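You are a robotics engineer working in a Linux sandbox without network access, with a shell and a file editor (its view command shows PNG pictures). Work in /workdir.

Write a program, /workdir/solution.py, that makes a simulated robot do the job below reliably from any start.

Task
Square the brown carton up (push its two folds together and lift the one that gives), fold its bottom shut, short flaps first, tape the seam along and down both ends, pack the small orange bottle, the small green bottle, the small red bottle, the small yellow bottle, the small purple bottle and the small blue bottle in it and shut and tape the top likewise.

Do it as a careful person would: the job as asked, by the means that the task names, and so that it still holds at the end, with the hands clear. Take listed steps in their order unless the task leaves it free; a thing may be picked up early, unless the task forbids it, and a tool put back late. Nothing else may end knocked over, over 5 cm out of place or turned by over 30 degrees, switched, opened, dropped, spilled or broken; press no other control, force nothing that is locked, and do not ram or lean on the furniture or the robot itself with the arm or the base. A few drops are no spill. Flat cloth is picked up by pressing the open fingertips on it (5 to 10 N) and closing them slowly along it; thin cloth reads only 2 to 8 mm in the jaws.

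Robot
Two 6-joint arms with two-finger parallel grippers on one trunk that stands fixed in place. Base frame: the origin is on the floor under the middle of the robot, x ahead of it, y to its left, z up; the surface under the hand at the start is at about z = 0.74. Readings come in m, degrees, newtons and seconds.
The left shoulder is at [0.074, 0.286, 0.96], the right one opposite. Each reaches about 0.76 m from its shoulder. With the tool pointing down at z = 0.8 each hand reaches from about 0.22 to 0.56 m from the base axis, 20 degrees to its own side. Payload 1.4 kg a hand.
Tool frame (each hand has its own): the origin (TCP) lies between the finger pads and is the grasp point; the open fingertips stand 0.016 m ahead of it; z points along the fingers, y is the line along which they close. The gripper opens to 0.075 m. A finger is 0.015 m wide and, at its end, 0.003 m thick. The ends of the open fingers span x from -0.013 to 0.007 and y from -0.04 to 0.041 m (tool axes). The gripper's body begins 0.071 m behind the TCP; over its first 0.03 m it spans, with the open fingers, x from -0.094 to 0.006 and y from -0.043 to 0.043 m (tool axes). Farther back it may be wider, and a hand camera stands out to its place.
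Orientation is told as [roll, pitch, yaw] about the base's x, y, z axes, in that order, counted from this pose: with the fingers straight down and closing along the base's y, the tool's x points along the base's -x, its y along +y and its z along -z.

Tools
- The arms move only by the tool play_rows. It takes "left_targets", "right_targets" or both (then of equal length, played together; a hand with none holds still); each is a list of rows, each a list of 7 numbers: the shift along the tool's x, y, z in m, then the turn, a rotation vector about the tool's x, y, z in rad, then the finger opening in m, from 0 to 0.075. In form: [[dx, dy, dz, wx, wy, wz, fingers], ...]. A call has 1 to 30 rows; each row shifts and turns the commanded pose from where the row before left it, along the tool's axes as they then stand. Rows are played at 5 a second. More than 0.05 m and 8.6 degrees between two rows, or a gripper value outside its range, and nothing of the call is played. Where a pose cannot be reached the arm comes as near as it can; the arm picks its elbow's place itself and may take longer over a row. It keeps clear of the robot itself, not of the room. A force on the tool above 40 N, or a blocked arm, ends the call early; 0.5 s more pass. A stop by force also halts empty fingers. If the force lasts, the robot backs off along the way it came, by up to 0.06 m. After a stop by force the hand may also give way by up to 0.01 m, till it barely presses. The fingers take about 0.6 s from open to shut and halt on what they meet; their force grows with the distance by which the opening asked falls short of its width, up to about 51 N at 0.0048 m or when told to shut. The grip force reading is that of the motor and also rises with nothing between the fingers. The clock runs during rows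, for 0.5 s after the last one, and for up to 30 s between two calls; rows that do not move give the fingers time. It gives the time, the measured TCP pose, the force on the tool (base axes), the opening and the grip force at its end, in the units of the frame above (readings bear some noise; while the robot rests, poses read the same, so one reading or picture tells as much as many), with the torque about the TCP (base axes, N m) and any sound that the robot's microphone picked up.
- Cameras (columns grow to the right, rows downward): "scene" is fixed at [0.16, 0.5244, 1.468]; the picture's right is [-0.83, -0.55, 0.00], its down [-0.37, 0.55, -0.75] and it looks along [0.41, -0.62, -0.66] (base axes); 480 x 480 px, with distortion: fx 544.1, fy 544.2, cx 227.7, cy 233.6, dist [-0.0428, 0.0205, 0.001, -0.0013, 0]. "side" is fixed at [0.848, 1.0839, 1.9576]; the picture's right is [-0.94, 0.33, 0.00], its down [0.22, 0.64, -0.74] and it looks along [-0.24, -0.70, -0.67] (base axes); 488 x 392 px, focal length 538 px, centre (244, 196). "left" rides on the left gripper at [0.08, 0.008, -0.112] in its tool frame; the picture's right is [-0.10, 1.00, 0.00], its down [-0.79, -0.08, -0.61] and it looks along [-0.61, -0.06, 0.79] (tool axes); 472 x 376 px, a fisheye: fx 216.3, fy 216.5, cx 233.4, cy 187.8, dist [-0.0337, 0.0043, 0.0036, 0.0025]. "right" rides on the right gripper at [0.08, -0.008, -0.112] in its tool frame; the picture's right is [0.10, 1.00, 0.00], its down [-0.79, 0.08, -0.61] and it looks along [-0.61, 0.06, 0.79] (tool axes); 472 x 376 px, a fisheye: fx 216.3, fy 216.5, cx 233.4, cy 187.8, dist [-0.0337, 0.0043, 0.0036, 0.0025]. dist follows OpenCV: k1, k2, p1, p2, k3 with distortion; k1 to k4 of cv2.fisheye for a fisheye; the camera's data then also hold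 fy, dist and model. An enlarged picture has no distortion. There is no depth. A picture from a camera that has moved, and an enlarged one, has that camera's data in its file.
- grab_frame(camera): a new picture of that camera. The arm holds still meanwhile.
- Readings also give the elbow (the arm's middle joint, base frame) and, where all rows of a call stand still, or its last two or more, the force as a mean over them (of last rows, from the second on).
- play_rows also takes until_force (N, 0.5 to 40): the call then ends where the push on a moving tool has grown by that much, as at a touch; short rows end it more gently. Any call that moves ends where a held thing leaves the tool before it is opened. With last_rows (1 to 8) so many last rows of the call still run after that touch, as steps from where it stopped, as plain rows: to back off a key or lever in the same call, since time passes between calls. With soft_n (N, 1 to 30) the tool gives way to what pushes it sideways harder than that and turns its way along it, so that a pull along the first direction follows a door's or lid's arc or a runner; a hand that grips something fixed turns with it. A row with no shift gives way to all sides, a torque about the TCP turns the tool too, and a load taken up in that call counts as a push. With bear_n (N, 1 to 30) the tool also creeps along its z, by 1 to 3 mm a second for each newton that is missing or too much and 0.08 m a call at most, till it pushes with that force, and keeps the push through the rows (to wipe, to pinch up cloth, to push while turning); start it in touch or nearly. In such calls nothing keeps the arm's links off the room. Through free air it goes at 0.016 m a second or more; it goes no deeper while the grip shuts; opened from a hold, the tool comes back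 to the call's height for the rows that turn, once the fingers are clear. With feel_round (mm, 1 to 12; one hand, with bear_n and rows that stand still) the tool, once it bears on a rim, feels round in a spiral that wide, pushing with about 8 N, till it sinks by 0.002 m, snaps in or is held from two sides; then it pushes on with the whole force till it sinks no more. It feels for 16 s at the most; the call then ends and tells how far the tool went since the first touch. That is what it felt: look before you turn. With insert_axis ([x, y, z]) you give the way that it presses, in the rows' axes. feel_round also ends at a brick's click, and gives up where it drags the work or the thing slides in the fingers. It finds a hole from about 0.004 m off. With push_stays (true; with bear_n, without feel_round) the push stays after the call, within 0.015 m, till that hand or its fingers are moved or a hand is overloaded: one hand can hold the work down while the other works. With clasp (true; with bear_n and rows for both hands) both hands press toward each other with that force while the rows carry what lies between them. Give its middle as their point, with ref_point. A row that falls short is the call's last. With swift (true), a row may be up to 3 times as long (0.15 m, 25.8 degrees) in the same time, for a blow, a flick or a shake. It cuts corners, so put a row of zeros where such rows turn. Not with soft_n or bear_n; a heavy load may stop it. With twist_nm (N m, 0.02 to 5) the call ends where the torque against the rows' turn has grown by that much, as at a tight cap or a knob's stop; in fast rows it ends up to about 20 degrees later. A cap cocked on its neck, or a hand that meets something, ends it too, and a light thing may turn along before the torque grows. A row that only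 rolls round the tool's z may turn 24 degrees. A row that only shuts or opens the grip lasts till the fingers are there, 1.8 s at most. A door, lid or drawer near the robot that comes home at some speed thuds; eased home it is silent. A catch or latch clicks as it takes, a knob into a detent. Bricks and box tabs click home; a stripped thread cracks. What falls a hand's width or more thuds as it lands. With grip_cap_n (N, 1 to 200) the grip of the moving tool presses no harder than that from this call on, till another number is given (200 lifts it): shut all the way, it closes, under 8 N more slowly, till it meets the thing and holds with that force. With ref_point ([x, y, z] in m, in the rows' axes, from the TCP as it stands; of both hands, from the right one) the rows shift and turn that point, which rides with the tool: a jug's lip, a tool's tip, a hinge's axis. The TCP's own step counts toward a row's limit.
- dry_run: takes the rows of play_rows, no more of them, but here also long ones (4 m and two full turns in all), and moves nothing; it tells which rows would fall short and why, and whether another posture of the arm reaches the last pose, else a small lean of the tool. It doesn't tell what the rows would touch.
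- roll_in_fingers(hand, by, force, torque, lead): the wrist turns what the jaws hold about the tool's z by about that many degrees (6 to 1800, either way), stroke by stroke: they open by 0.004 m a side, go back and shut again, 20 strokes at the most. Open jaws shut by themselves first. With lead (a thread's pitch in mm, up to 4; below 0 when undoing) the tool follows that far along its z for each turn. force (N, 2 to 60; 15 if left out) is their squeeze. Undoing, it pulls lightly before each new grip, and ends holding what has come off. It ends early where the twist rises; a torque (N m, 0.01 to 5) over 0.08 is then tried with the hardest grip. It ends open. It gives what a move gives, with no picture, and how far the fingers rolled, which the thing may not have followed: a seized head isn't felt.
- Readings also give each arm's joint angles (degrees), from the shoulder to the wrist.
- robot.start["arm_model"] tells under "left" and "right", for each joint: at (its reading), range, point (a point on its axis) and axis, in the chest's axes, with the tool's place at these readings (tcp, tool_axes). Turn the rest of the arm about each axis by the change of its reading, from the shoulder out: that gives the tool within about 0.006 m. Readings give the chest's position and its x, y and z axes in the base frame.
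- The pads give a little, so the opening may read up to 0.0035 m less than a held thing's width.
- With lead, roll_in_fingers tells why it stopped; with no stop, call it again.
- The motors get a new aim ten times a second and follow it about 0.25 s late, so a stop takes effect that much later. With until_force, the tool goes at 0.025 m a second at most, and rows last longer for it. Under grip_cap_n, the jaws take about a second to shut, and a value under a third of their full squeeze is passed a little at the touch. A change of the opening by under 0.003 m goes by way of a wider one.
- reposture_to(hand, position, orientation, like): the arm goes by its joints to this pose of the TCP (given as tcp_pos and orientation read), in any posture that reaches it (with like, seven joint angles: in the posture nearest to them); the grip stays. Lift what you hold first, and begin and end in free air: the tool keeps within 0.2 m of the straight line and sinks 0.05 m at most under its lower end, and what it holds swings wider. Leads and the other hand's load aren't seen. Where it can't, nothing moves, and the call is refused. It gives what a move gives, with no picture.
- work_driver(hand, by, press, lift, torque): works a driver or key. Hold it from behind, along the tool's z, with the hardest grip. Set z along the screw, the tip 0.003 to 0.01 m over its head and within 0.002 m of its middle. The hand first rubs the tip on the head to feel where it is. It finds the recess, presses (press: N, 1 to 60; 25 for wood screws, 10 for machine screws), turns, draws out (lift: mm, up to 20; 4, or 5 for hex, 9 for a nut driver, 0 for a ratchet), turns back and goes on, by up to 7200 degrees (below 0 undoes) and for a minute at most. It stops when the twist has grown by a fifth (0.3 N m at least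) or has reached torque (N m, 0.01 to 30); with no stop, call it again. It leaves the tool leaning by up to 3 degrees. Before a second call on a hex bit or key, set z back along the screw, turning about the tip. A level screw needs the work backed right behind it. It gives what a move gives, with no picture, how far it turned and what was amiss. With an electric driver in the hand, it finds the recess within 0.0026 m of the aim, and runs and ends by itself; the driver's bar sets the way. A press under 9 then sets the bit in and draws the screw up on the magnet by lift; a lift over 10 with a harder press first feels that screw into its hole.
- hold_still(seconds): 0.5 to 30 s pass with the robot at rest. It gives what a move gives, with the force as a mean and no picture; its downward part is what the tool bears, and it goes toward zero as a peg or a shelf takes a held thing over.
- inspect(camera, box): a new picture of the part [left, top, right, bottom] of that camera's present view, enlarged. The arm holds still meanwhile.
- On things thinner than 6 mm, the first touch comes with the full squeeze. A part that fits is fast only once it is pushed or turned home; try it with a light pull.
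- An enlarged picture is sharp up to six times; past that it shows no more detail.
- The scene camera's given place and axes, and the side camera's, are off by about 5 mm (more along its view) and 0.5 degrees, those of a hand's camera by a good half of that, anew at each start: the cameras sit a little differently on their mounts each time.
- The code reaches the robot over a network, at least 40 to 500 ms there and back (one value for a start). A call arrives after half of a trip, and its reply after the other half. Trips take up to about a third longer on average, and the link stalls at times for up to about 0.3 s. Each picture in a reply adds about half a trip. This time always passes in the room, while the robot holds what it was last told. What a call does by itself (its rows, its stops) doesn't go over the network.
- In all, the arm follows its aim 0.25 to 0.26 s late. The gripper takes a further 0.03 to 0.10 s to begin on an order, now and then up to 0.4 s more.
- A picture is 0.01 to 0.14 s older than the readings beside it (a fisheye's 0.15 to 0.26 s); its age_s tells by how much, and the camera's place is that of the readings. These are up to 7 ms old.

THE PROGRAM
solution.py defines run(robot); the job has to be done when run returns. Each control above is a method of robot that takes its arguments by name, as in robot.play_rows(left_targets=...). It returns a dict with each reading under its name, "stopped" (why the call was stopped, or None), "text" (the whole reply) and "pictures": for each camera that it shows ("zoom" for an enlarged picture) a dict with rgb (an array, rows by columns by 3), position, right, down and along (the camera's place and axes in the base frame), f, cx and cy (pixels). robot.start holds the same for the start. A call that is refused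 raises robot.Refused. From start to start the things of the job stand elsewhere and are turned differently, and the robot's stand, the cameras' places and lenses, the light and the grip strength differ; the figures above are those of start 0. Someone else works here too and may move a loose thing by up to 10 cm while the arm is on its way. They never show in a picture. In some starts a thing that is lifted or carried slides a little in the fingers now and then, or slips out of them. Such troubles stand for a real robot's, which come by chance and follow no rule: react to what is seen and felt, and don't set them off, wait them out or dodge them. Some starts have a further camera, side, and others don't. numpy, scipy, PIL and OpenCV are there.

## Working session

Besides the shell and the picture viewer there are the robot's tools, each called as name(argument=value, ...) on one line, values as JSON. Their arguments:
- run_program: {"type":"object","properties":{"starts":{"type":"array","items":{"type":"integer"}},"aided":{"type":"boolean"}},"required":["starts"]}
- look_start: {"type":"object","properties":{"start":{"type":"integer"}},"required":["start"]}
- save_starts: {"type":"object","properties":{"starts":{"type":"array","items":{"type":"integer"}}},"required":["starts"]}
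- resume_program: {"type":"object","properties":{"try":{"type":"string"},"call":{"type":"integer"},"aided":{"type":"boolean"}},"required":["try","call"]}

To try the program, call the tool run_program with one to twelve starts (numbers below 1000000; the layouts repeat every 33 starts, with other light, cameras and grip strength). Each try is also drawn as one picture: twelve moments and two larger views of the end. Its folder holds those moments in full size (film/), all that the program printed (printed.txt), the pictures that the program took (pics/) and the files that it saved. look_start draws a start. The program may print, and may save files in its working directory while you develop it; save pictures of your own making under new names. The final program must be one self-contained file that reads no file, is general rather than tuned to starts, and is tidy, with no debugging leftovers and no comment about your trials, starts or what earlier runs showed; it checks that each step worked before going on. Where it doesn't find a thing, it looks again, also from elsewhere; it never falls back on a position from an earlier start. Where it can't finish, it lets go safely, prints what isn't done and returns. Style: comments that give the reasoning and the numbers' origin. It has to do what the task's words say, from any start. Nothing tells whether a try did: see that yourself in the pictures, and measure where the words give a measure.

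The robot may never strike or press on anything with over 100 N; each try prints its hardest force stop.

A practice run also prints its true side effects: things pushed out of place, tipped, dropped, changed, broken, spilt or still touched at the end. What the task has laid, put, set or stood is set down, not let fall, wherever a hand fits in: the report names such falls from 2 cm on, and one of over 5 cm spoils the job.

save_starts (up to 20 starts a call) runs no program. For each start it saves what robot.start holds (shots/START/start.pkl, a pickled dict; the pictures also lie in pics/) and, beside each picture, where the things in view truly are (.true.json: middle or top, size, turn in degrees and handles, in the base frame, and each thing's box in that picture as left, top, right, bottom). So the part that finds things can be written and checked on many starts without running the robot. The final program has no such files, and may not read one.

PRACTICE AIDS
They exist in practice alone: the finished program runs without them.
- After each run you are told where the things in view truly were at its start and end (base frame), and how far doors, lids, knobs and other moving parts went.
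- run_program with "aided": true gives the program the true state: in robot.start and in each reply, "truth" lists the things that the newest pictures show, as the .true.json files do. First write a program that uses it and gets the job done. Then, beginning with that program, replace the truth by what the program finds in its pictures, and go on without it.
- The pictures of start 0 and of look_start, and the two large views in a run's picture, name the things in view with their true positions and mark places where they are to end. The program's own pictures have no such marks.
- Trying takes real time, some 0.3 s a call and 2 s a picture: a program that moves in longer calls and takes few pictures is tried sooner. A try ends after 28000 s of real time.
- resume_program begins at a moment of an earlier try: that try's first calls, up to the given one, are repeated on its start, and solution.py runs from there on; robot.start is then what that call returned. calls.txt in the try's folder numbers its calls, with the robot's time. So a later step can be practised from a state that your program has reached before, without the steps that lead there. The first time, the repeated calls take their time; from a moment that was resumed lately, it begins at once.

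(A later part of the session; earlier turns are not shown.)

```bash
cd /workdir; ls; ls src tools; wc -l src/*; cat src/e21.py
```

```text
__pycache__
final_062.py
final_067.py
pics
runs
shots
solution.py
src
src_053
src_056
src_058
src_059
src_060
src_062
src_065
src_066
src_067
src_069
start0
tools
v
src:
base.py
dbg.py
devrun.py
e20.py
e21.py
gun.py
head.py
job1.py
job2.py
main.py
old
see.py

tools:
a.py
an.py
b.py
bt.py
c.py
cal.py
cam.py
carries.py
cases.py
dev
ed.py
ends
eyes.py
far
final
fitc.py
fl.py
folds
gaps.py
h.py
jq.py
last
lat
lay.py
looks
mk
mm
mo
mock.py
mont.py
nw
o
off.py
opt.py
ov.py
p
peek.py
pk.py
q.py
redo.py
seams
settles
show
slips
strokes
sum
t.py
t2.py
tp
tr.py
trace.py
vis.py
wt.py
    560 src/base.py
    119 src/dbg.py
     31 src/devrun.py
     49 src/e20.py
     48 src/e21.py
     37 src/gun.py
      9 src/head.py
    588 src/job1.py
    662 src/job2.py
     14 src/main.py
      0 src/old
    388 src/see.py
   2505 total


def show(A, tag):
    state(A, tag + ' th=%.1f' % skew())
VARS = [(25, 0, 35, 0.008), (25, 0, 35, 0.004), (25, 0.004, 35, 0.008), (35, 0, 35, 0.008)]
def at_fold(F, hand, p, lean, back=8):
    return F @ at(p, rot(Y, -SIDE[hand] * lean) @ rot(X, back) @ axes(-Z, x=-Y))
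def push_folds(A, S):
    LL, WL, LR, WR = VARS[STARTNO // 33 % len(VARS)]
    def beside(up, out):
        return at_fold(flat(S), 'left', vec(-LONG - 0.003 - out, 0, up), LL), at_fold(flat(S), 'right', vec(LONG + 2 * WIDE + 0.006 + out, 0, up + 0.003), LR)
    def rows(angles, share=1.0):
        left, right = [], []
        for a in angles:
            slope, lean = np.interp(a, (0, 28, 60, 90, 110, 135), (0, 16.6, 41, 72, 78, 93)), np.interp(a, (0, 10, 26, 60, 90, 135), (LL, LL + 2, 40, 30, 20, 15))
            push = share * np.interp(a, (0, 10, 24, 28, 34, 50, 90, 110, 135), (9, 14, 26, 26, 17, 12, 11, 7, 5.5)) * (cosd(slope) * F[:3, 0] - sind(slope) * Z)
            left.append((at_fold(F, 'left', vec(LONG - 2 * LONG * cosd(a), 0, 0.002 + 2 * LONG * sind(a)), lean, np.interp(a, (40, 138), (8, 24))), WL, push))
            right.append((stop, WR, -0.85 * level(push) - (4 + 0.3 * np.linalg.norm(push)) * Z))
        return {'left': left, 'right': right}
    for h, T, w in zip(HANDS, beside(0.04, 0.015), (WL, WR)): A.travel(h, T, w)
    S.look(*HANDS, angles=np.zeros(5)); F = flat(S) @ pose(0.007 * X)
    A.both(*beside(0.015, 0.008), speed=0.06)
    for h in HANDS: A.settle(h, 0.003)
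    A.both(*beside(0.001, 0.008), (-1.5 * Z, -6 * Z), speed=0.012); show(A, 'down')
    stop = A.goal['right']; first = rows([0])
    A.play({h: A.path(h, first[h][0][0], push=first[h][0][2], speed=0.006) if h == 'left' else [(stop, WR, f) for f in np.linspace(-6 * Z, first[h][0][2], 15)] for h in HANDS}); show(A, 'touch')
    for a, b, n in ((0, 10, 8), (10, 18, 5), (18, 24, 5), (24, 28, 6), (28, 50, 10), (50, 70, 7), (70, 88, 7)):
        A.play(rows(np.linspace(a, b, n + 1)[1:]), 18.5); show(A, 'a%d' % b)
        if b >= 50 and skew() < b - 25 and not MOCK: raise Trouble('no')
    zoom(A.robot, 'scene', vec(0.48, 0.03, 0.8), 0.22)
    A.ease_off('right'); show(A, 'eased')
    A.move('right', [shifted(A.goal['right'], d) for d in (0.03 * F[:3, 0] + 0.09 * Z, 0.14 * F[:3, 0] + 0.17 * Z)]); show(A, 'right gone')
    for a, b, n in ((88, 112, 8), (112, 138, 9)):
        A.play({'left': rows(np.linspace(a, b, n + 1)[1:])['left']}); show(A, 'a%d' % b)
    A.last = A.robot.hold_still(seconds=20); show(A, 'held')
    A.play({'left': [(T, w, s * (cosd(a) * F[:3, 0] - sind(a) * Z)) for (T, w, _), a, s in zip(rows(np.linspace(134, 88, 14))['left'], np.linspace(110, 90, 14), np.linspace(4, 2, 14))]}); show(A, 'back')
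    A.ease_off('left'); A.move('left', shifted(A.goal['left'], 0.04 * Z - 0.04 * F[:3, 0]), speed=0.06); show(A, 'off')
    S.rim, S.angles[0] = F @ pose(vec(LONG + WIDE, -HIGH / 2, CARD), rot(Y, 90) @ rot(X, 90)) @ pose(-LONG * X), 90
def run(robot):
    robot, A, S, first = begin(robot)
    try:
        if not first:
            survey(A, S); mark(A, '1push')
        if first != '2clasp':
            push_folds(A, S); mark(A, '2clasp')
        clasp(A, S, 0.05, 90, 3.5); show(A, 'stood')
    except Exception:
        import traceback; print('CRASH', traceback.format_exc()[-300:]); troubled(A)wc: src/old: Is a directory
```

```bash
cd /workdir; cat src/job1.py
```

```text
def check(ok, otherwise):
    if not ok:
        raise Trouble(otherwise)


def reach(hand, p):
    return np.hypot(p[0] - 0.06, p[1] - 0.3 * SIDE[hand])


def aimed(hand, p, lean, turn=0.0):
    return at(p, reaching(hand, p, lean, turn))


def backed(T, by):
    return T @ pose(-by * Z)


def rests(eye):
    """At rest the left arm hides as little of the carton as it can from the scene camera at eye, and the right hand overlooks the bottles."""
    sight = np.linspace(eye, apply(pose(vec(0.43, 0.01, 0), rot(Z, 25)), grid(np.linspace(-0.12, 0.12, 7), (-0.08, 0, 0.08), (0.76, 0.86, 0.92))), 120)

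    def hidden(T):
        centres, radii = body("left", T, OPEN)
        return (np.linalg.norm(sight[:, :, None] - centres, axis=3) < 0.85 * radii).any((0, 2)).mean()

    left = {r + a / 1000: aimed("left", vec(0.06 + r * cosd(a), 0.3 + r * sind(a), 0.98), 15)
            for r, a in ((0.27, 68), (0.27, 77), (0.27, 85), (0.27, 100), (0.27, 115), (0.44, 85))}
    return {"left": left[min(left, key=lambda way: way + hidden(left[way]))], "right": aimed("right", vec(0.29, -0.38, 0.98), 12, 25)}


def rest(A, *hands):
    for hand in hands:
        A.travel(hand, A.rests[hand], OPEN)


def peer(A, hand, p, normal):
    """Brings a hand's camera to where it sees p ahead of its fingers, from 0.22 m and from the side that normal points to."""
    free, chance, best = A.freedom(hand, OPEN), np.random.default_rng(0), (-9, ik(hand, A.goal[hand]))
    for _ in range(2500):
        q = best[1] + chance.normal(size=6) * chance.choice((2, 6, 20))
        T = fk(hand, q)
        d = apply(T, EYE) - p
        x, y, z = -unit(d) @ T[:3, :3]
        merit = min(unit(d) @ normal, 0.65) + 3 * min(0.15 - abs(x + 0.17), 0.55 - abs(y), z, 0) - 2 * abs(np.linalg.norm(d) - 0.22)
        if merit > best[0] and T[2, 3] > TABLE + 0.14 and free(T).min() > 0.035:
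            best = merit, q
    A.travel(hand, fk(hand, best[1]), OPEN)


def overlook(A, S, hand, y, lean=20, ahead=0.0):
    """Holds the hand's camera over the table. It looks 37 degrees ahead of the fingers, so only an upright hand sees the near edge."""
    T, free = at(vec(min(S.edge + 0.08, 0.4) + 0.002 * lean + ahead, y, 0.94), tool(lean, 0, 100 * (y - 0.3 * SIDE[hand]))), A.freedom(hand, OPEN)
    places = [shifted(T, d) for d in grid((0, -ahead / 2, -ahead), SIDE[hand] * vec(0, 0.06, 0.12), (0, 0.04, 0.08))]
    A.travel(hand, max(places, key=lambda T: min(free(T).min(), 0.02)), OPEN)


def lookouts(A, S, hand, ys):
    """Yields the cameras to look with: the scene camera and the hand's, again and again from other places."""
    yield from (hand, "scene")
    for place in [*zip(ys, (3, 30, 30, 3)), *S.chance.uniform((min(ys), 5, 0.04), (max(ys), 25, 0.16), (4, 3))]:
        overlook(A, S, hand, *place)
        yield from (hand, "scene")


def flat(S):
    """Where the flat carton lies: on the table under the middle of its lower long wall, x toward the farther fold."""
    return S.rim @ inv(FLAT)


def lies_flat(S):
    return S.angles[0] < 45 and S.rim[2, 2] < 0.5


def slotted(S, cam, x):
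    """How plainly a picture shows dark slots between the flat carton's upper flaps, at x."""
    P = grid(x + np.linspace(-0.01, 0.01, 21), np.outer((-1, 1), np.linspace(0.07, 0.108, 8)).ravel(), 0.009)
    light, card = (sample(cam[k], project(cam, apply(flat(S), P)).reshape(21, -1, 2)) for k in ("light", "card"))
    shown = card.mean(0) > 0.6
    across = light @ shown / (shown.sum() + 2)
    return np.median(across) - across.min()


def find_flat(A, S):
    for hand, y in (("right", -0.15), ("left", 0.15), ("right", -0.05)):
        overlook(A, S, hand, y)
        S.rim, S.angles = pose(TABLE * Z, rot(Z, -90)) @ FLAT, np.r_[2, np.zeros(8)]
        # The outline is nearly the same a quarter turn on, and quite the same half a turn on. The slots lie 0.11 m from one fold only.
        for name in (hand, "scene"):
            S.find(S.view(name))
            S.maybe += [(turned(S.rim, apply(flat(S), WIDE * X), Z, a), S.angles) for a in (0, 90)]
        with contextlib.suppress(Trouble):
            if sum(slotted(S, cam, 0.082) - slotted(S, cam, 0.028) for cam in S.look("scene", hand, shift=2, angles=np.zeros(5)).values()) > 0:
                S.rim = turned(S.rim, apply(flat(S), WIDE * X), Z, 180)
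            return
        rest(A, hand)
    raise Trouble("the carton is not to be seen")


def find_gun(A, S):
    for name in lookouts(A, S, "left", (0.3, 0.4, 0.15, 0.1)):
        S.gun = gun_in(S.view(name))
        if S.gun is not None:
            return
    raise Trouble("the tape gun is not to be seen")


def spot_bottles(S, cam):
    """Notes the bottles that a picture shows standing on the table. Away from its known place, a bottle's colour has to be plain."""
    others = gun_solids(S.gun) + ([] if lies_flat(S) else S.solids())
    found = [(cap, size, shares) for cap, size, shares in bottles_in(cam) if S.edge - 0.06 < cap[0] < S.edge + 0.45 and
             (cam.get("model") != "fisheye" or np.linalg.norm(cap - cam["position"]) < 0.42) and room((cap[None] - 0.09 * Z, 0), others) > 0.008]
    score = np.zeros((len(found), len(HUES)))
    for i, (cap, size, shares) in enumerate(found):
        for k, colour in enumerate(HUES):
            if colour in S.bottles:
                way = np.linalg.norm(cap - S.bottles[colour])
                score[i, k] = 1 + shares[k] if way < 0.035 else shares[k] * (1 - 2 * abs(size - 1)) * (way < 0.13) - 0.5
            elif colour not in S.packed and colour not in S.fallen:
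                score[i, k] = shares[k] * (1 - 2 * abs(size - 1))
    seen = {list(HUES)[k]: found[i][:2] for i, k in zip(*linear_sum_assignment(score.clip(0), maximize=True)) if score[i, k] > 0.1}
    S.bottles.update({colour: level(cap) + CAP_LEVEL * Z for colour, (cap, _) in seen.items()})
    spotted(S, "right" if cam.get("model") == "fisheye" else "scene", cam, seen)  # DBG
    return {colour: cap for colour, (cap, _) in seen.items()}


def spot_fallen(S, cams, colour, low, high, least=0.17):
    """In plain view a bottle scores 0.45 with its label up, else over 0.6; of several views, it may be hidden in most."""
    others = [[bottle_solid(cap)] for cap in S.bottles.values()] + ([] if lies_flat(S) else [S.solids()])
    score, M = lying_in(cams, colour, low, high, others)
    if score > least:
        S.fallen[colour] = M


def find_bottles(A, S):
    """Finds every bottle that is not yet packed, and stands up those that have fallen."""
    def missing():
        return [colour for colour in HUES if colour not in {**S.bottles, **S.fallen, **S.packed}]

    rest(A, "left")
    for again in range(12):
        cams = []
        for name in lookouts(A, S, "right", (-0.33, -0.28, -0.1, -0.12)):
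            cams.append(S.view(name))
            spot_bottles(S, cams[-1])
            if not missing():
                break
        # A bottle that stands with its cap half hidden looks much like one that lies, so those are looked for last.
        for colour in missing():
            spot_fallen(S, cams[::2] + cams[1::6], colour, (S.edge - 0.03, -0.6, -180), (S.edge + 0.45, 0.12, 180))
        check(not missing(), "the %s bottle is not to be seen" % " and the ".join(missing()))
        if not S.fallen:
            if again:
                rest(A, "right")
            return
        raise_bottle(A, S, min(S.fallen, key=lambda colour: reach("right", S.fallen[colour][:3, 3])), max(0.5 - 0.08 * again, 0.25))
    raise Trouble("a fallen bottle does not come up")


def survey(A, S):
    """Finds the table's edge, the flat carton, the tape gun and the six bottles."""
    A.rests = rests(np.asarray(S.picture("scene")["position"]))
    for hand in HANDS:
        # These two pictures only serve to find the camera's place on the hand.
        S.picture(hand)
        rest(A, hand)
        S.picture(hand)
    S.edge = table_edge(S.view("scene"))
    find_flat(A, S)
    overlook(A, S, "left", 0.27)
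    S.edge = table_edge(S.look(*CAMERAS, angles=np.zeros(5))["scene"]) if not MOCK else S.edge
    find_gun(A, S)
    print("   gun", (S.gun[:3, 3] - TRUTH["blue tape gun"]["centre"]).round(3), round(yaw_of(S.gun) - TRUTH["blue tape gun"]["yaw"])) if "blue tape gun" in TRUTH else 0  # DBG
    find_bottles(A, S)


def work_place(S):
    """The rim's level pose while the carton stands: well on the table, and where both wrists keep 15 degrees from their limits."""
    return blend(pose(vec(0.415, 0.02, 0), rot(Z, -155)), pose(vec(0.47, -0.014, 0), rot(Z, -158)), ramp(S.edge, 0.32, 0.4))


def pressing(hand, p):
    """A fingertip on p, as upright as the reach allows."""
    return aimed(hand, p, np.interp(reach(hand, p), (0.42, 0.62), (10, 35)))


def drags(S):
    """The ways on which the flat carton's middle is dragged to lie before the robot, bottom flaps toward it, 50 degrees at a time."""
    start, beside = flat(S) @ pose(WIDE * X), S.gun[1, 3] - 0.085
    end, turn = vec(max(0.48, S.edge + 0.145), np.clip(beside - 0.14, -0.015, 0.075), TABLE), wrap(-88 - yaw_of(start))
    if abs(turn) < 10 and np.abs(end - start[:3, 3]).max() < 0.022:
        return []
    way, count = [], 1 + int(abs(turn) / 50)
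    for s in np.linspace(0, 1, 12 * count + 1):
        M = pose(start[:3, 3] + s * (end - start[:3, 3]), rot(Z, yaw_of(start) + s * turn))
        # Its corners swing out as it turns, and have to pass the gun.
        over = apply(M, grid((-0.135, 0.135), (-0.118, 0.118), 0))[:, 1].max() - beside
        way.append(shifted(M, -np.clip(over, 0, 0.2 * min(s, 1 - s)) * Y))
    return [way[12 * k:12 * k + 13] for k in range(count)]


def dragging(hand, way):
    spot = way[len(way) // 2][1, :3] * SIDE[hand] * 0.085 + 0.01 * Z
    return [pressing(hand, apply(M, spot)) for M in way]


def lay_ready(A, S):
    """Drags the flat carton under two fingertips to where both hands can work on it."""
    for _ in range(6):
        if not drags(S):
            return
        for hand in HANDS:
            A.travel(hand, shifted(dragging(hand, drags(S)[0])[0], 0.05 * Z), 0)
        S.look(*HANDS, angles=np.zeros(5))
        for way in drags(S)[:1]:
            poses = {hand: dragging(hand, way) for hand in HANDS}
            A.both(*(shifted(poses[hand][0], 0.02 * Z) for hand in HANDS), speed=0.08)
            A.both(*(poses[hand][0] for hand in HANDS), (-5 * Z, -5 * Z), speed=0.015)
            # The pads grip the card twice as well as the card grips the table, which holds back with half the push.
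            A.play({hand: [(b, 0, 2.5 * unit(apply(b, TIP) - apply(a, TIP) + 1e-6) - 5 * Z) for a, b in zip(p, p[1:])] for hand, p in poses.items()})
            state(A, "dragged")  # DBG
            A.ease_off(*HANDS)
            A.both(*(shifted(A.goal[hand], 0.06 * Z) for hand in HANDS), speed=0.08)
            S.rim = way[-1] @ inv(way[0]) @ S.rim
            S.look(*CAMERAS, shift=2.5, turn=12, angles=np.zeros(5))
    raise Trouble("the flat carton does not come along")


# The point of the tool that goes to the middle of a bottle's cap: the fingertips then reach just past the cap.
CAP_GRIP = vec(0, 0, 0.009)


def cap_grip(A, cap, leans):
    """The roomiest grip on a cap, as straight from the shoulder as may be. leans tells for each lean how much room counts."""
    free = A.freedom("right", 0.06)
    grips = [(at(cap, reaching("right", cap, lean, turn), CAP_GRIP), most) for lean, most in leans.items() for turn in (0, 20, -20, 45, -45)]
    rooms = [min(most, *((free(U) * vec(1, 1, 1, 0.3)).min() for U in (T, hover(T), shifted(T, 0.02 * Z)))) for T, most in grips]
    return grips[np.argmax(rooms)][0]


def hover(T):
    return shifted(backed(T, 0.05), 0.015 * Z)


def grip_bottle(A, S, colour, foot, T):
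    """Grips the bottle at the pose foot with the tool at T, and lifts it. Returns the tool's pose as seen from the foot, or None after a miss."""
    A.move("right", [hover(T), backed(T, 0.035)], speed=0.08)
    A.settle("right")
    A.move("right", T, speed=0.05)
    A.settle("right", 0.003)
    hold = inv(foot) @ A.read("right")
    if 0.024 < A.fingers("right", 0) < 0.045 or MOCK:
        state(A, "gripped " + colour, ["right"])  # DBG
        # The closing fingers have drawn the bottle to their middle.
        hold = hold @ pose(apply(inv(hold), hold[2, 3] * Z)[1] * Y)
        S.taken["right"] = colour, foot[:3, 3], T
        A.carry("right", np.c_[apply(inv(hold), grid(0, 0, (0.02, 0.045, 0.07))), np.full(3, 0.024)], weight=1.0, middle=apply(inv(hold), 0.045 * Z))
        S.bottles.pop(colour, None)
        A.move("right", shifted(T, 0.025 * Z), speed=0.06)
        return hold
    A.fingers("right", 0.065)
    A.move("right", hover(T))
    return None


def take_bottle(A, S, colour, leans):
    """Takes a standing bottle by its cap. Fingers that shut on nothing have most likely passed over it, so they go deeper then."""
    deeper = 0.0
    for again in range(6):
        if colour not in S.bottles:
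            find_bottles(A, S)
        guess = S.bottles.pop(colour)
        T = cap_grip(A, guess, leans)
        S.bottles[colour] = guess
        # One bottle may hide another, so each new look is from another side.
        view = backed(hover(T), 0.03 * (again % 2))
        aside = view @ pose((0, 0.05, -0.05)[again % 3] * Y)
        A.travel("right", aside if A.freedom("right", 0.07)(aside).min() > 0.015 else view, 0.07)
        cap = spot_bottles(S, S.view("right")).get(colour)
        if cap is None:
            del S.bottles[colour]
        elif np.linalg.norm(cap - guess) < 0.035 and (again or margin("right", hover(shifted(T, cap - guess))) > 4):
            hold = grip_bottle(A, S, colour, pose(vec(*cap[:2], TABLE)), backed(shifted(T, cap - guess), -deeper))
            if hold is not None:
                return hold
            deeper = min(deeper + 0.005, 0.01)
    raise Trouble("the %s bottle could not be gripped" % colour)


def set_bottle(A, T, opening, slack=1.0):
    A.move("right", T, push=-3.5 * Z, speed=0.03)
    state(A, "down", ["right"])  # DBG
    check(A.miss("right")[2] > -slack, "the bottle does not go down")
    A.load["right"] = 0.0, NONE
    A.ease_off("right")
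    A.fingers("right", opening)
    A.carry("right")


def stand_bottle(A, S, colour, foot, T):
    """Stands the held bottle on the point foot of the table, where the tool's pose T puts it."""
    A.travel("right", shifted(T, 0.025 * Z))
    A.settle("right", 0.004)
    set_bottle(A, T, 0.065)
    S.bottles[colour] = level(foot) + CAP_LEVEL * Z
    A.move("right", hover(A.goal["right"]), speed=0.08)
    if colour not in spot_bottles(S, S.view("right")):
        A.move("right", hover(A.goal["right"]), speed=0.08)
        overlook(A, S, "right", foot[1])
        del S.bottles[colour]


def busy(S):
    """Balls that cover what the carton and the right hand sweep below the height of the caps."""
    balls = [(apply(work_place(S), [vec(0, 0.05, TABLE)]), [0.158])]
    if lies_flat(S):
        ways = drags(S)
        last = ways[-1][-1] if ways else flat(S) @ pose(WIDE * X)
        sheet = grid(np.linspace(-0.135, 0.135, 8), np.linspace(-0.118, 0.118, 7), 0.05)
        grip = grid(np.linspace(0.05, 0.25, 6), np.linspace(-0.19, -0.07, 4), 0.05)
        balls += [(P, np.zeros(len(P))) for P in [apply(last, grip)] + [apply(M, sheet) for M in sum(ways, [last])]]
        balls += [body("right", T) for way in ways for T in dragging("right", way)[::3]]
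    return [np.concatenate(part) for part in zip(*balls)]


def spare(swept, p):
    """How far a bottle at p is from being in the way, or too far off to be gripped from above."""
    return min(room(swept, [bottle_solid(p)]), 0.565 - reach("right", p))


def free_spot(A, S, holds, turns, wide, for_good=False):
    """The best pose on the table for a bottle that needs so wide a gap to the others, and that the tool has to hold in each of holds."""
    swept, carton, free, origin = busy(S), S.solids(), A.freedom("right", 0.06), A.tip("right")

    def merit(P):
        foot = P[:3, 3]
        aside = np.clip(spare(swept, foot) - 0.015, -1 if for_good else 0.01, 0.025)
        least = min(aside, room((foot[None], wide - ROUND), carton), *(np.linalg.norm(level(cap - foot)) - wide for cap in S.bottles.values()))
        rooms = [(free(shifted(P @ hold, 0.025 * Z)) * vec(1, 1, 1, 0.5)).min() for hold in holds] if least > 0 else [least - 1]
        return min(least, *rooms) - 0.02 * np.linalg.norm(foot - origin)

    feet = grid(S.edge + np.arange(0.05, 0.33, 0.015), np.arange(-0.42, 0, 0.015), TABLE)
    best = max((pose(p, rot(Z, bearing("right", p) + turn - atan2d(*holds[0][1::-1, 2]))) for p in feet for turn in turns), key=merit)
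    print("   spot", origin.round(3), best[:3, 3].round(3), round(merit(best), 3), ik("right", best @ holds[0]).round())  # DBG
    return best


def make_room(A, S):
    """Stands those bottles aside that are in the way."""
    swept = busy(S)
    for _ in range(9):
        amiss = [colour for colour, cap in S.bottles.items() if spare(swept, cap) < (0.022 if lies_flat(S) and colour not in S.moved else 0.004)]
        if not amiss:
            return
        colour = min(amiss, key=lambda c: reach("right", S.bottles[c]))
        hold = take_bottle(A, S, colour, dict.fromkeys((20, 30, 40, 50, 60), 0.02))
        P = free_spot(A, S, [hold], (0, 30, -30), 0.055, for_good=True)
        stand_bottle(A, S, colour, P[:3, 3], P @ hold)
        S.moved.append(colour)
        if colour not in S.bottles:
            find_bottles(A, S)
    raise Trouble("there is no room for the bottles")


def body_grip(lean, flip, aside=0):
    """The tool's pose on a lying bottle's body, with the wrist leaning toward the cap. Leaning aside adds reach, till a finger meets the table."""
    return at(vec(-0.008, 0, ROUND + abs(aside) / 7000), rot(X, aside) @ rot(Y, lean) @ rot(Z, flip) @ DOWN, 0.005 * Z)


def raise_bottle(A, S, colour, least):
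    """Stands a fallen bottle up. That takes a grip from the cap's side; where the arm does not get there, it first lays the bottle better."""
    guess, free = S.fallen.pop(colour), A.freedom("right", 0.06)

    def over(T):
        return shifted(backed(T, 0.06), 0.08 * Z)

    def merit(grip):
        T = guess @ body_grip(*grip)
        return min(0.012, *((free(U) * vec(1, 1, 1, 0.5)).min() for U in (shifted(T, 0.005 * Z), hover(T), over(T)))) + 0.007 * (grip[0] > 30)

    lean, flip, aside = best = max(grid((45, 36, 56, 15, -5, -20, -35, -50), (0, 180), (0, 14, -14, 26, -26)), key=merit)
    print("   raise", colour, best, round(merit(best), 3), ik("right", guess @ body_grip(*best)).round())  # DBG
    grip, S.fallen[colour], near = body_grip(lean, flip, aside), guess, np.r_[guess[:2, 3], yaw_of(guess)]
    check(merit(best) > -0.025, "the hand does not get to the fallen %s bottle" % colour)
    A.travel("right", over(guess @ grip), 0.06 if aside else 0.07)
    del S.fallen[colour]
    cam = S.view("right")
    if colour not in spot_bottles(S, cam):
        spot_fallen(S, [cam, cam, S.view("scene")], colour, near - (0.04, 0.04, 35), near + (0.04, 0.04, 35), least)
    if colour not in S.fallen or (gap(S.fallen[colour], guess) > vec(0.025, 15)).any():
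        return
    M, turns = S.fallen.pop(colour), (0, 40, -40, 70, -70, 95, -95)
    laid = None if lean > 30 else free_spot(A, S, [grip, body_grip(45, 180), over(body_grip(45, 180))], turns, 0.09) @ grip
    hold = grip_bottle(A, S, colour, M @ pose(vec(-TALL / 2, 0, ROUND), rot(Y, 90)), M @ grip)
    if hold is None:
        return
    if laid is None:
        P = free_spot(A, S, [hold], turns, 0.07)
        stand_bottle(A, S, colour, P[:3, 3], P @ hold)
    else:
        A.travel("right", shifted(laid, 0.025 * Z))
        set_bottle(A, laid, 0.06)
        A.move("right", hover(A.goal["right"]), speed=0.05)
        S.fallen[colour] = laid @ inv(grip)


def sweep_flap(A, S):
    """One stroke of the left fingertip, which takes the flap by its edge and over the top while the right one pins the carton."""
    def scoop(p):
        return at(p, flat(S)[:3, :3] @ rot(X, 28) @ rot(Y, -15) @ DOWN)

    def places(up):
        angle = -S.angles[RIGHT]
        before = vec(0.125, -HIGH / 2 - FLAP * cosd(angle) - 0.016, max(FLAP * sind(angle) - 0.008, 0.003 + up))
        # The pinning hand leans toward the flap no more than its reach needs, or its camera would be in the flap's way.
        pins = [flat(S) @ at(vec(0.128, 0.014, 0.01), rot(X, lean) @ rot(Y, 34) @ axes(-Z, x=-Y)) for lean in range(2, 30, 2)]
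        return scoop(apply(flat(S), before)), shifted(max(pins, key=lambda T: min(margin("right", T), 14)), up * Z)

    def stroke(angles, shares):
        # The push points 25 degrees inside the arc, which keeps the fingertip from going over the edge.
        pushes = [s * LONG_CREASE / FLAP / cosd(25) * (cosd(a) * away + sind(a) * Z) for a, s in zip(np.minimum(1.5 * angles, 65 - angles), shares)]
        A.play({"left": [(scoop(hinge + FLAP * (sind(a) * Z - cosd(a) * away) + slide * min(a / 20, 1) * Z), 0, f) for a, f in zip(angles, pushes)],
                "right": [(A.goal["right"], 0, -np.interp(a, (30, 60), (12, 9.5)) * Z - 0.6 * level(f)) for a, f in zip(angles, pushes)]})
        state(A, "arc")  # DBG
        # A fingertip that has gone over the edge runs ahead by 6 mm for each newton of its push.
        return A.miss("left") @ away > -0.018

    for hand, T in zip(HANDS, places(0.04)):
        A.travel(hand, T, 0)
    S.look(*HANDS, angles=(0, 0, 0, S.angles[RIGHT] / 8, 0))
    angle, away = max(-S.angles[RIGHT], 0), flat(S)[:3, 1]
    A.both(*places(0.02), speed=0.06)
    for hand in HANDS:
        A.settle(hand, 0.003)
    if angle < 18:
        # That flap overhangs the short one under it by 4 mm, so a fingertip that stands on the table catches it alone.
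        A.both(*places(0), (-2 * Z, -6 * Z), speed=0.02)
        state(A, "planted")  # DBG
        # A leaning finger jams when it is pushed along the table, so the carton is brought to the finger.
        A.move("right", shifted(A.goal["right"], -0.03 * away), push=-4 * Z - 3 * away, speed=0.03)
        A.both(scoop(A.tip("left")), shifted(A.goal["right"], -A.miss("right")), (4 * away, -12 * Z - away), speed=0.03)
        state(A, "in")  # DBG
        # The edge first slides down the finger's smooth side to its rubber tip.
        hinge, slide, angle = A.tip("left") + FLAP * away, 0.008, 0
    else:
        A.both(*places(0), (NONE, -11 * Z), speed=0.012)
        hinge, slide = apply(flat(S), vec(0.125, -HIGH / 2, -0.008)), 0
    S.rim, S.angles[RIGHT] = shifted(S.rim, ((hinge - S.rim[:3, 3]) @ away + 0.004) * away), -angle
    S.maybe = [(S.rim, np.where(np.arange(9) == RIGHT, -a, S.angles)) for a in (0, 30, 55)]
    if all(stroke(angles, np.clip(0.5 + (angles - angle) / 8, 0, 1)) for angles in np.linspace(angle, 118, 60).reshape(3, -1)):
        S.angles[RIGHT] = -55
        A.robot.hold_still(seconds=6)
        stroke(np.linspace(110, 55, 8), np.linspace(0.8, 0, 8))
    else:
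        A.ease_off("left")
        A.move("left", shifted(A.goal["left"], (TABLE + 0.06 - A.tip("left")[2]) * Z), speed=0.08)
    A.move("left", shifted(A.goal["left"], 0.025 * Z - 0.04 * away), speed=0.08)
    A.ease_off("right")
    A.move("right", shifted(A.goal["right"], 0.07 * Z), speed=0.08)
    S.look(*HANDS, angles=(0, 0, 0, 12, 0))


def raise_flap(A, S):
    """Bends the upper long bottom flap up, to have a handle on the flat carton. Below 50 degrees no hand can grip it."""
    for _ in range(5):
        if S.angles[RIGHT] < -50:
            return
        sweep_flap(A, S)
    raise Trouble("the flap does not come up")


def flap_grip(angle):
    """The right hand's grip on the raised flap of the flat carton, seen from the middle of that flap's crease."""
    return pose(0.047 * X, rot(X, angle)) @ at(vec(0, CARD / 2, 0.028), rot(Y, 38) @ axes(-Z, x=X))


def crease(square, side):
    """The middle of a long flap's crease, seen from the rim."""
    return pose(side * WIDE * vec(cosd(square), sind(square), 0))


def pinch(A, S, hand, grip, opening, **doubt):
    """Goes along the fingers to a flap and grips it. grip() gives the tool's pose from what is known of the carton."""
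    for _ in range(4):
        guess = grip()
        A.travel(hand, backed(guess, 0.02 + opening), opening)
        S.look("scene", hand, **doubt)
        if gap(grip(), guess)[0] < 0.03:
            A.move(hand, backed(grip(), 0.04), speed=0.08)
            A.settle(hand, 0.003)
            A.move(hand, grip(), speed=0.06)
            A.settle(hand, 0.003)
            if 0.001 < A.fingers(hand, 0) < 0.005 or MOCK:
                state(A, "pinched", [hand])  # DBG
                return
            A.fingers(hand, opening)
            A.move(hand, backed(grip(), 0.05), speed=0.08)
    raise Trouble("the %s hand has missed the flap" % hand)


def pinch_raised(A, S):
    pinch(A, S, "right", lambda: S.rim @ crease(S.angles[0], 1) @ flap_grip(S.angles[RIGHT]), 0.04, angles=(S.angles[0] / 15, 0, 0, 8, 0))


def pinch_other(A, S):
    """Between the short flaps a strip of the other long flap, 0.05 m wide, stands free even while the carton is flat."""
    grip = at(vec(0.047, -CARD / 2, 0.033), rot(Y, 36) @ axes(-Z, x=X))
    pinch(A, S, "left", lambda: S.rim @ crease(S.angles[0], -1) @ grip, 0.04, shift=0.9, turn=4, angles=(1, 0, 0, 5, 0), lift=0.8, held=True)


def stand_up(A, S):
    """Stands the flat carton up by its raised flap, bottom end up, and takes the opposite flap with the left hand."""
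    rest(A, "left")
    pinch_raised(A, S)
    start, lying, W, poses = flat(S) @ pose(WIDE * X), (S.rim, S.angles), work_place(S), [A.goal["right"]]
    for s in np.linspace(0, 1, 12):
        middle = start[:3, 3] + s * (W[:3, 3] + vec(0.025, 0.045, 0) - start[:3, 3])
        middle[2] = TABLE + 0.015 + (HIGH / 2 + FLAP) * sind(90 * s)
        S.rim = pose(middle, rot(Z, yaw_of(start) + s * wrap(-160 - yaw_of(start))) @ rot(X, 90 - 90 * s)) @ pose(HIGH / 2 * Z)
        poses.append(S.rim @ inv(lying[0]) @ poses[0])
    S.rim = shifted(S.rim, -0.01 * Z)
    try:
        A.move("right", poses, speed=0.1, spin=25)
        A.move("right", shifted(poses[-1], -0.01 * Z), speed=0.04)
        A.settle("right")
        state(A, "stood", ["right"])  # DBG
        pinch_other(A, S)
        check(A.width("right") > 0.001, "the flap has slipped from the right hand")
    except Trouble:
        # A flat carton does not stand by itself, so it is laid down again.
        A.fingers("left", 0.04)
        rest(A, "left")
        if A.width("right") > 0.001:
            A.move("right", poses[np.argmin([gap(T, A.goal["right"])[1] for T in poses])::-1], speed=0.08, spin=25)
        S.rim, S.angles = lying
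        raise


def open_walls(A, S):
    """Draws the long walls apart by the gripped flaps. Held 45 degrees past square for 20 s, the folds spring back to square."""
    rim, end, (first, raised) = S.rim, shifted(work_place(S), (TABLE + HIGH + FLAP + 0.005) * Z), S.angles[[0, RIGHT]]
    grips = {hand: inv(rim @ crease(first, -SIDE[hand])) @ A.goal[hand] for hand in HANDS}

    def draw(squares, rims, force):
        S.rim, S.angles[0] = end, min(0.7 * squares.max(), 90)
        A.play({hand: [(K @ crease(a, -SIDE[hand]) @ grips[hand], 0, -SIDE[hand] * force * min(1, a / 15) * K[:3, :3] @ vec(-sind(a), cosd(a), 0))
                       for a, K in zip(squares, rims)] for hand in HANDS})
        state(A, "drawn")  # DBG

    for shares in np.linspace(0.015, 1, 36).reshape(3, -1):
        draw(np.interp(shares, (0, 1), (first, 135)), [blend(rim, end, min(1.5 * s, 1)) for s in shares], 5)
    A.robot.hold_still(seconds=20)
    draw(np.linspace(130, 90, 10), [end] * 10, 0)
    A.both(*(shifted(A.goal[hand], -0.005 * Z) for hand in HANDS), (-Z, -Z), speed=0.03)
    A.fingers("left", 0.04)
    A.move("left", backed(A.goal["left"], 0.06))
    S.look("scene", "left", held=True)
    A.travel("left", shifted(A.goal["left"], 0.15 * Y))
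    # The raised flap is bent back 15 degrees past straight.
    hinge, T = S.rim @ crease(S.angles[0], 1), A.goal["right"]
    A.move("right", [turned(T, hinge[:3, 3], hinge[:3, 0], a) for a in np.linspace(0, 15 - raised, 10)], push=-3 * Z)
    state(A, "straight", ["right"])  # DBG
    S.angles[RIGHT] = -5
    A.move("right", turned(T, hinge[:3, 3], hinge[:3, 0], -raised))
    A.fingers("right", 0.05)
    A.move("right", backed(A.goal["right"], 0.06))


def square_up(A, S):
    """Opens the flat carton into a square tube that stands bottom end up."""
    if lies_flat(S):
        make_room(A, S)
        lay_ready(A, S)
        raise_flap(A, S)
        mark(A, "1raised")  # DBG
        stand_up(A, S)
    elif abs(S.angles[0] - 90) < 7 and S.angles[RIGHT] > -20:
        return
    else:
        pinch_raised(A, S)
        stood, S.rim = S.rim, shifted(work_place(S), S.rim[2, 3] * Z)
        A.move("right", S.rim @ inv(stood) @ A.goal["right"], speed=0.05, spin=20)
        pinch_other(A, S)
    open_walls(A, S)
    S.look("scene", "right")
    state(A, "square", [])  # DBG
    check(abs(S.angles[0] - 90) < 10, "the carton has not stayed square")
```

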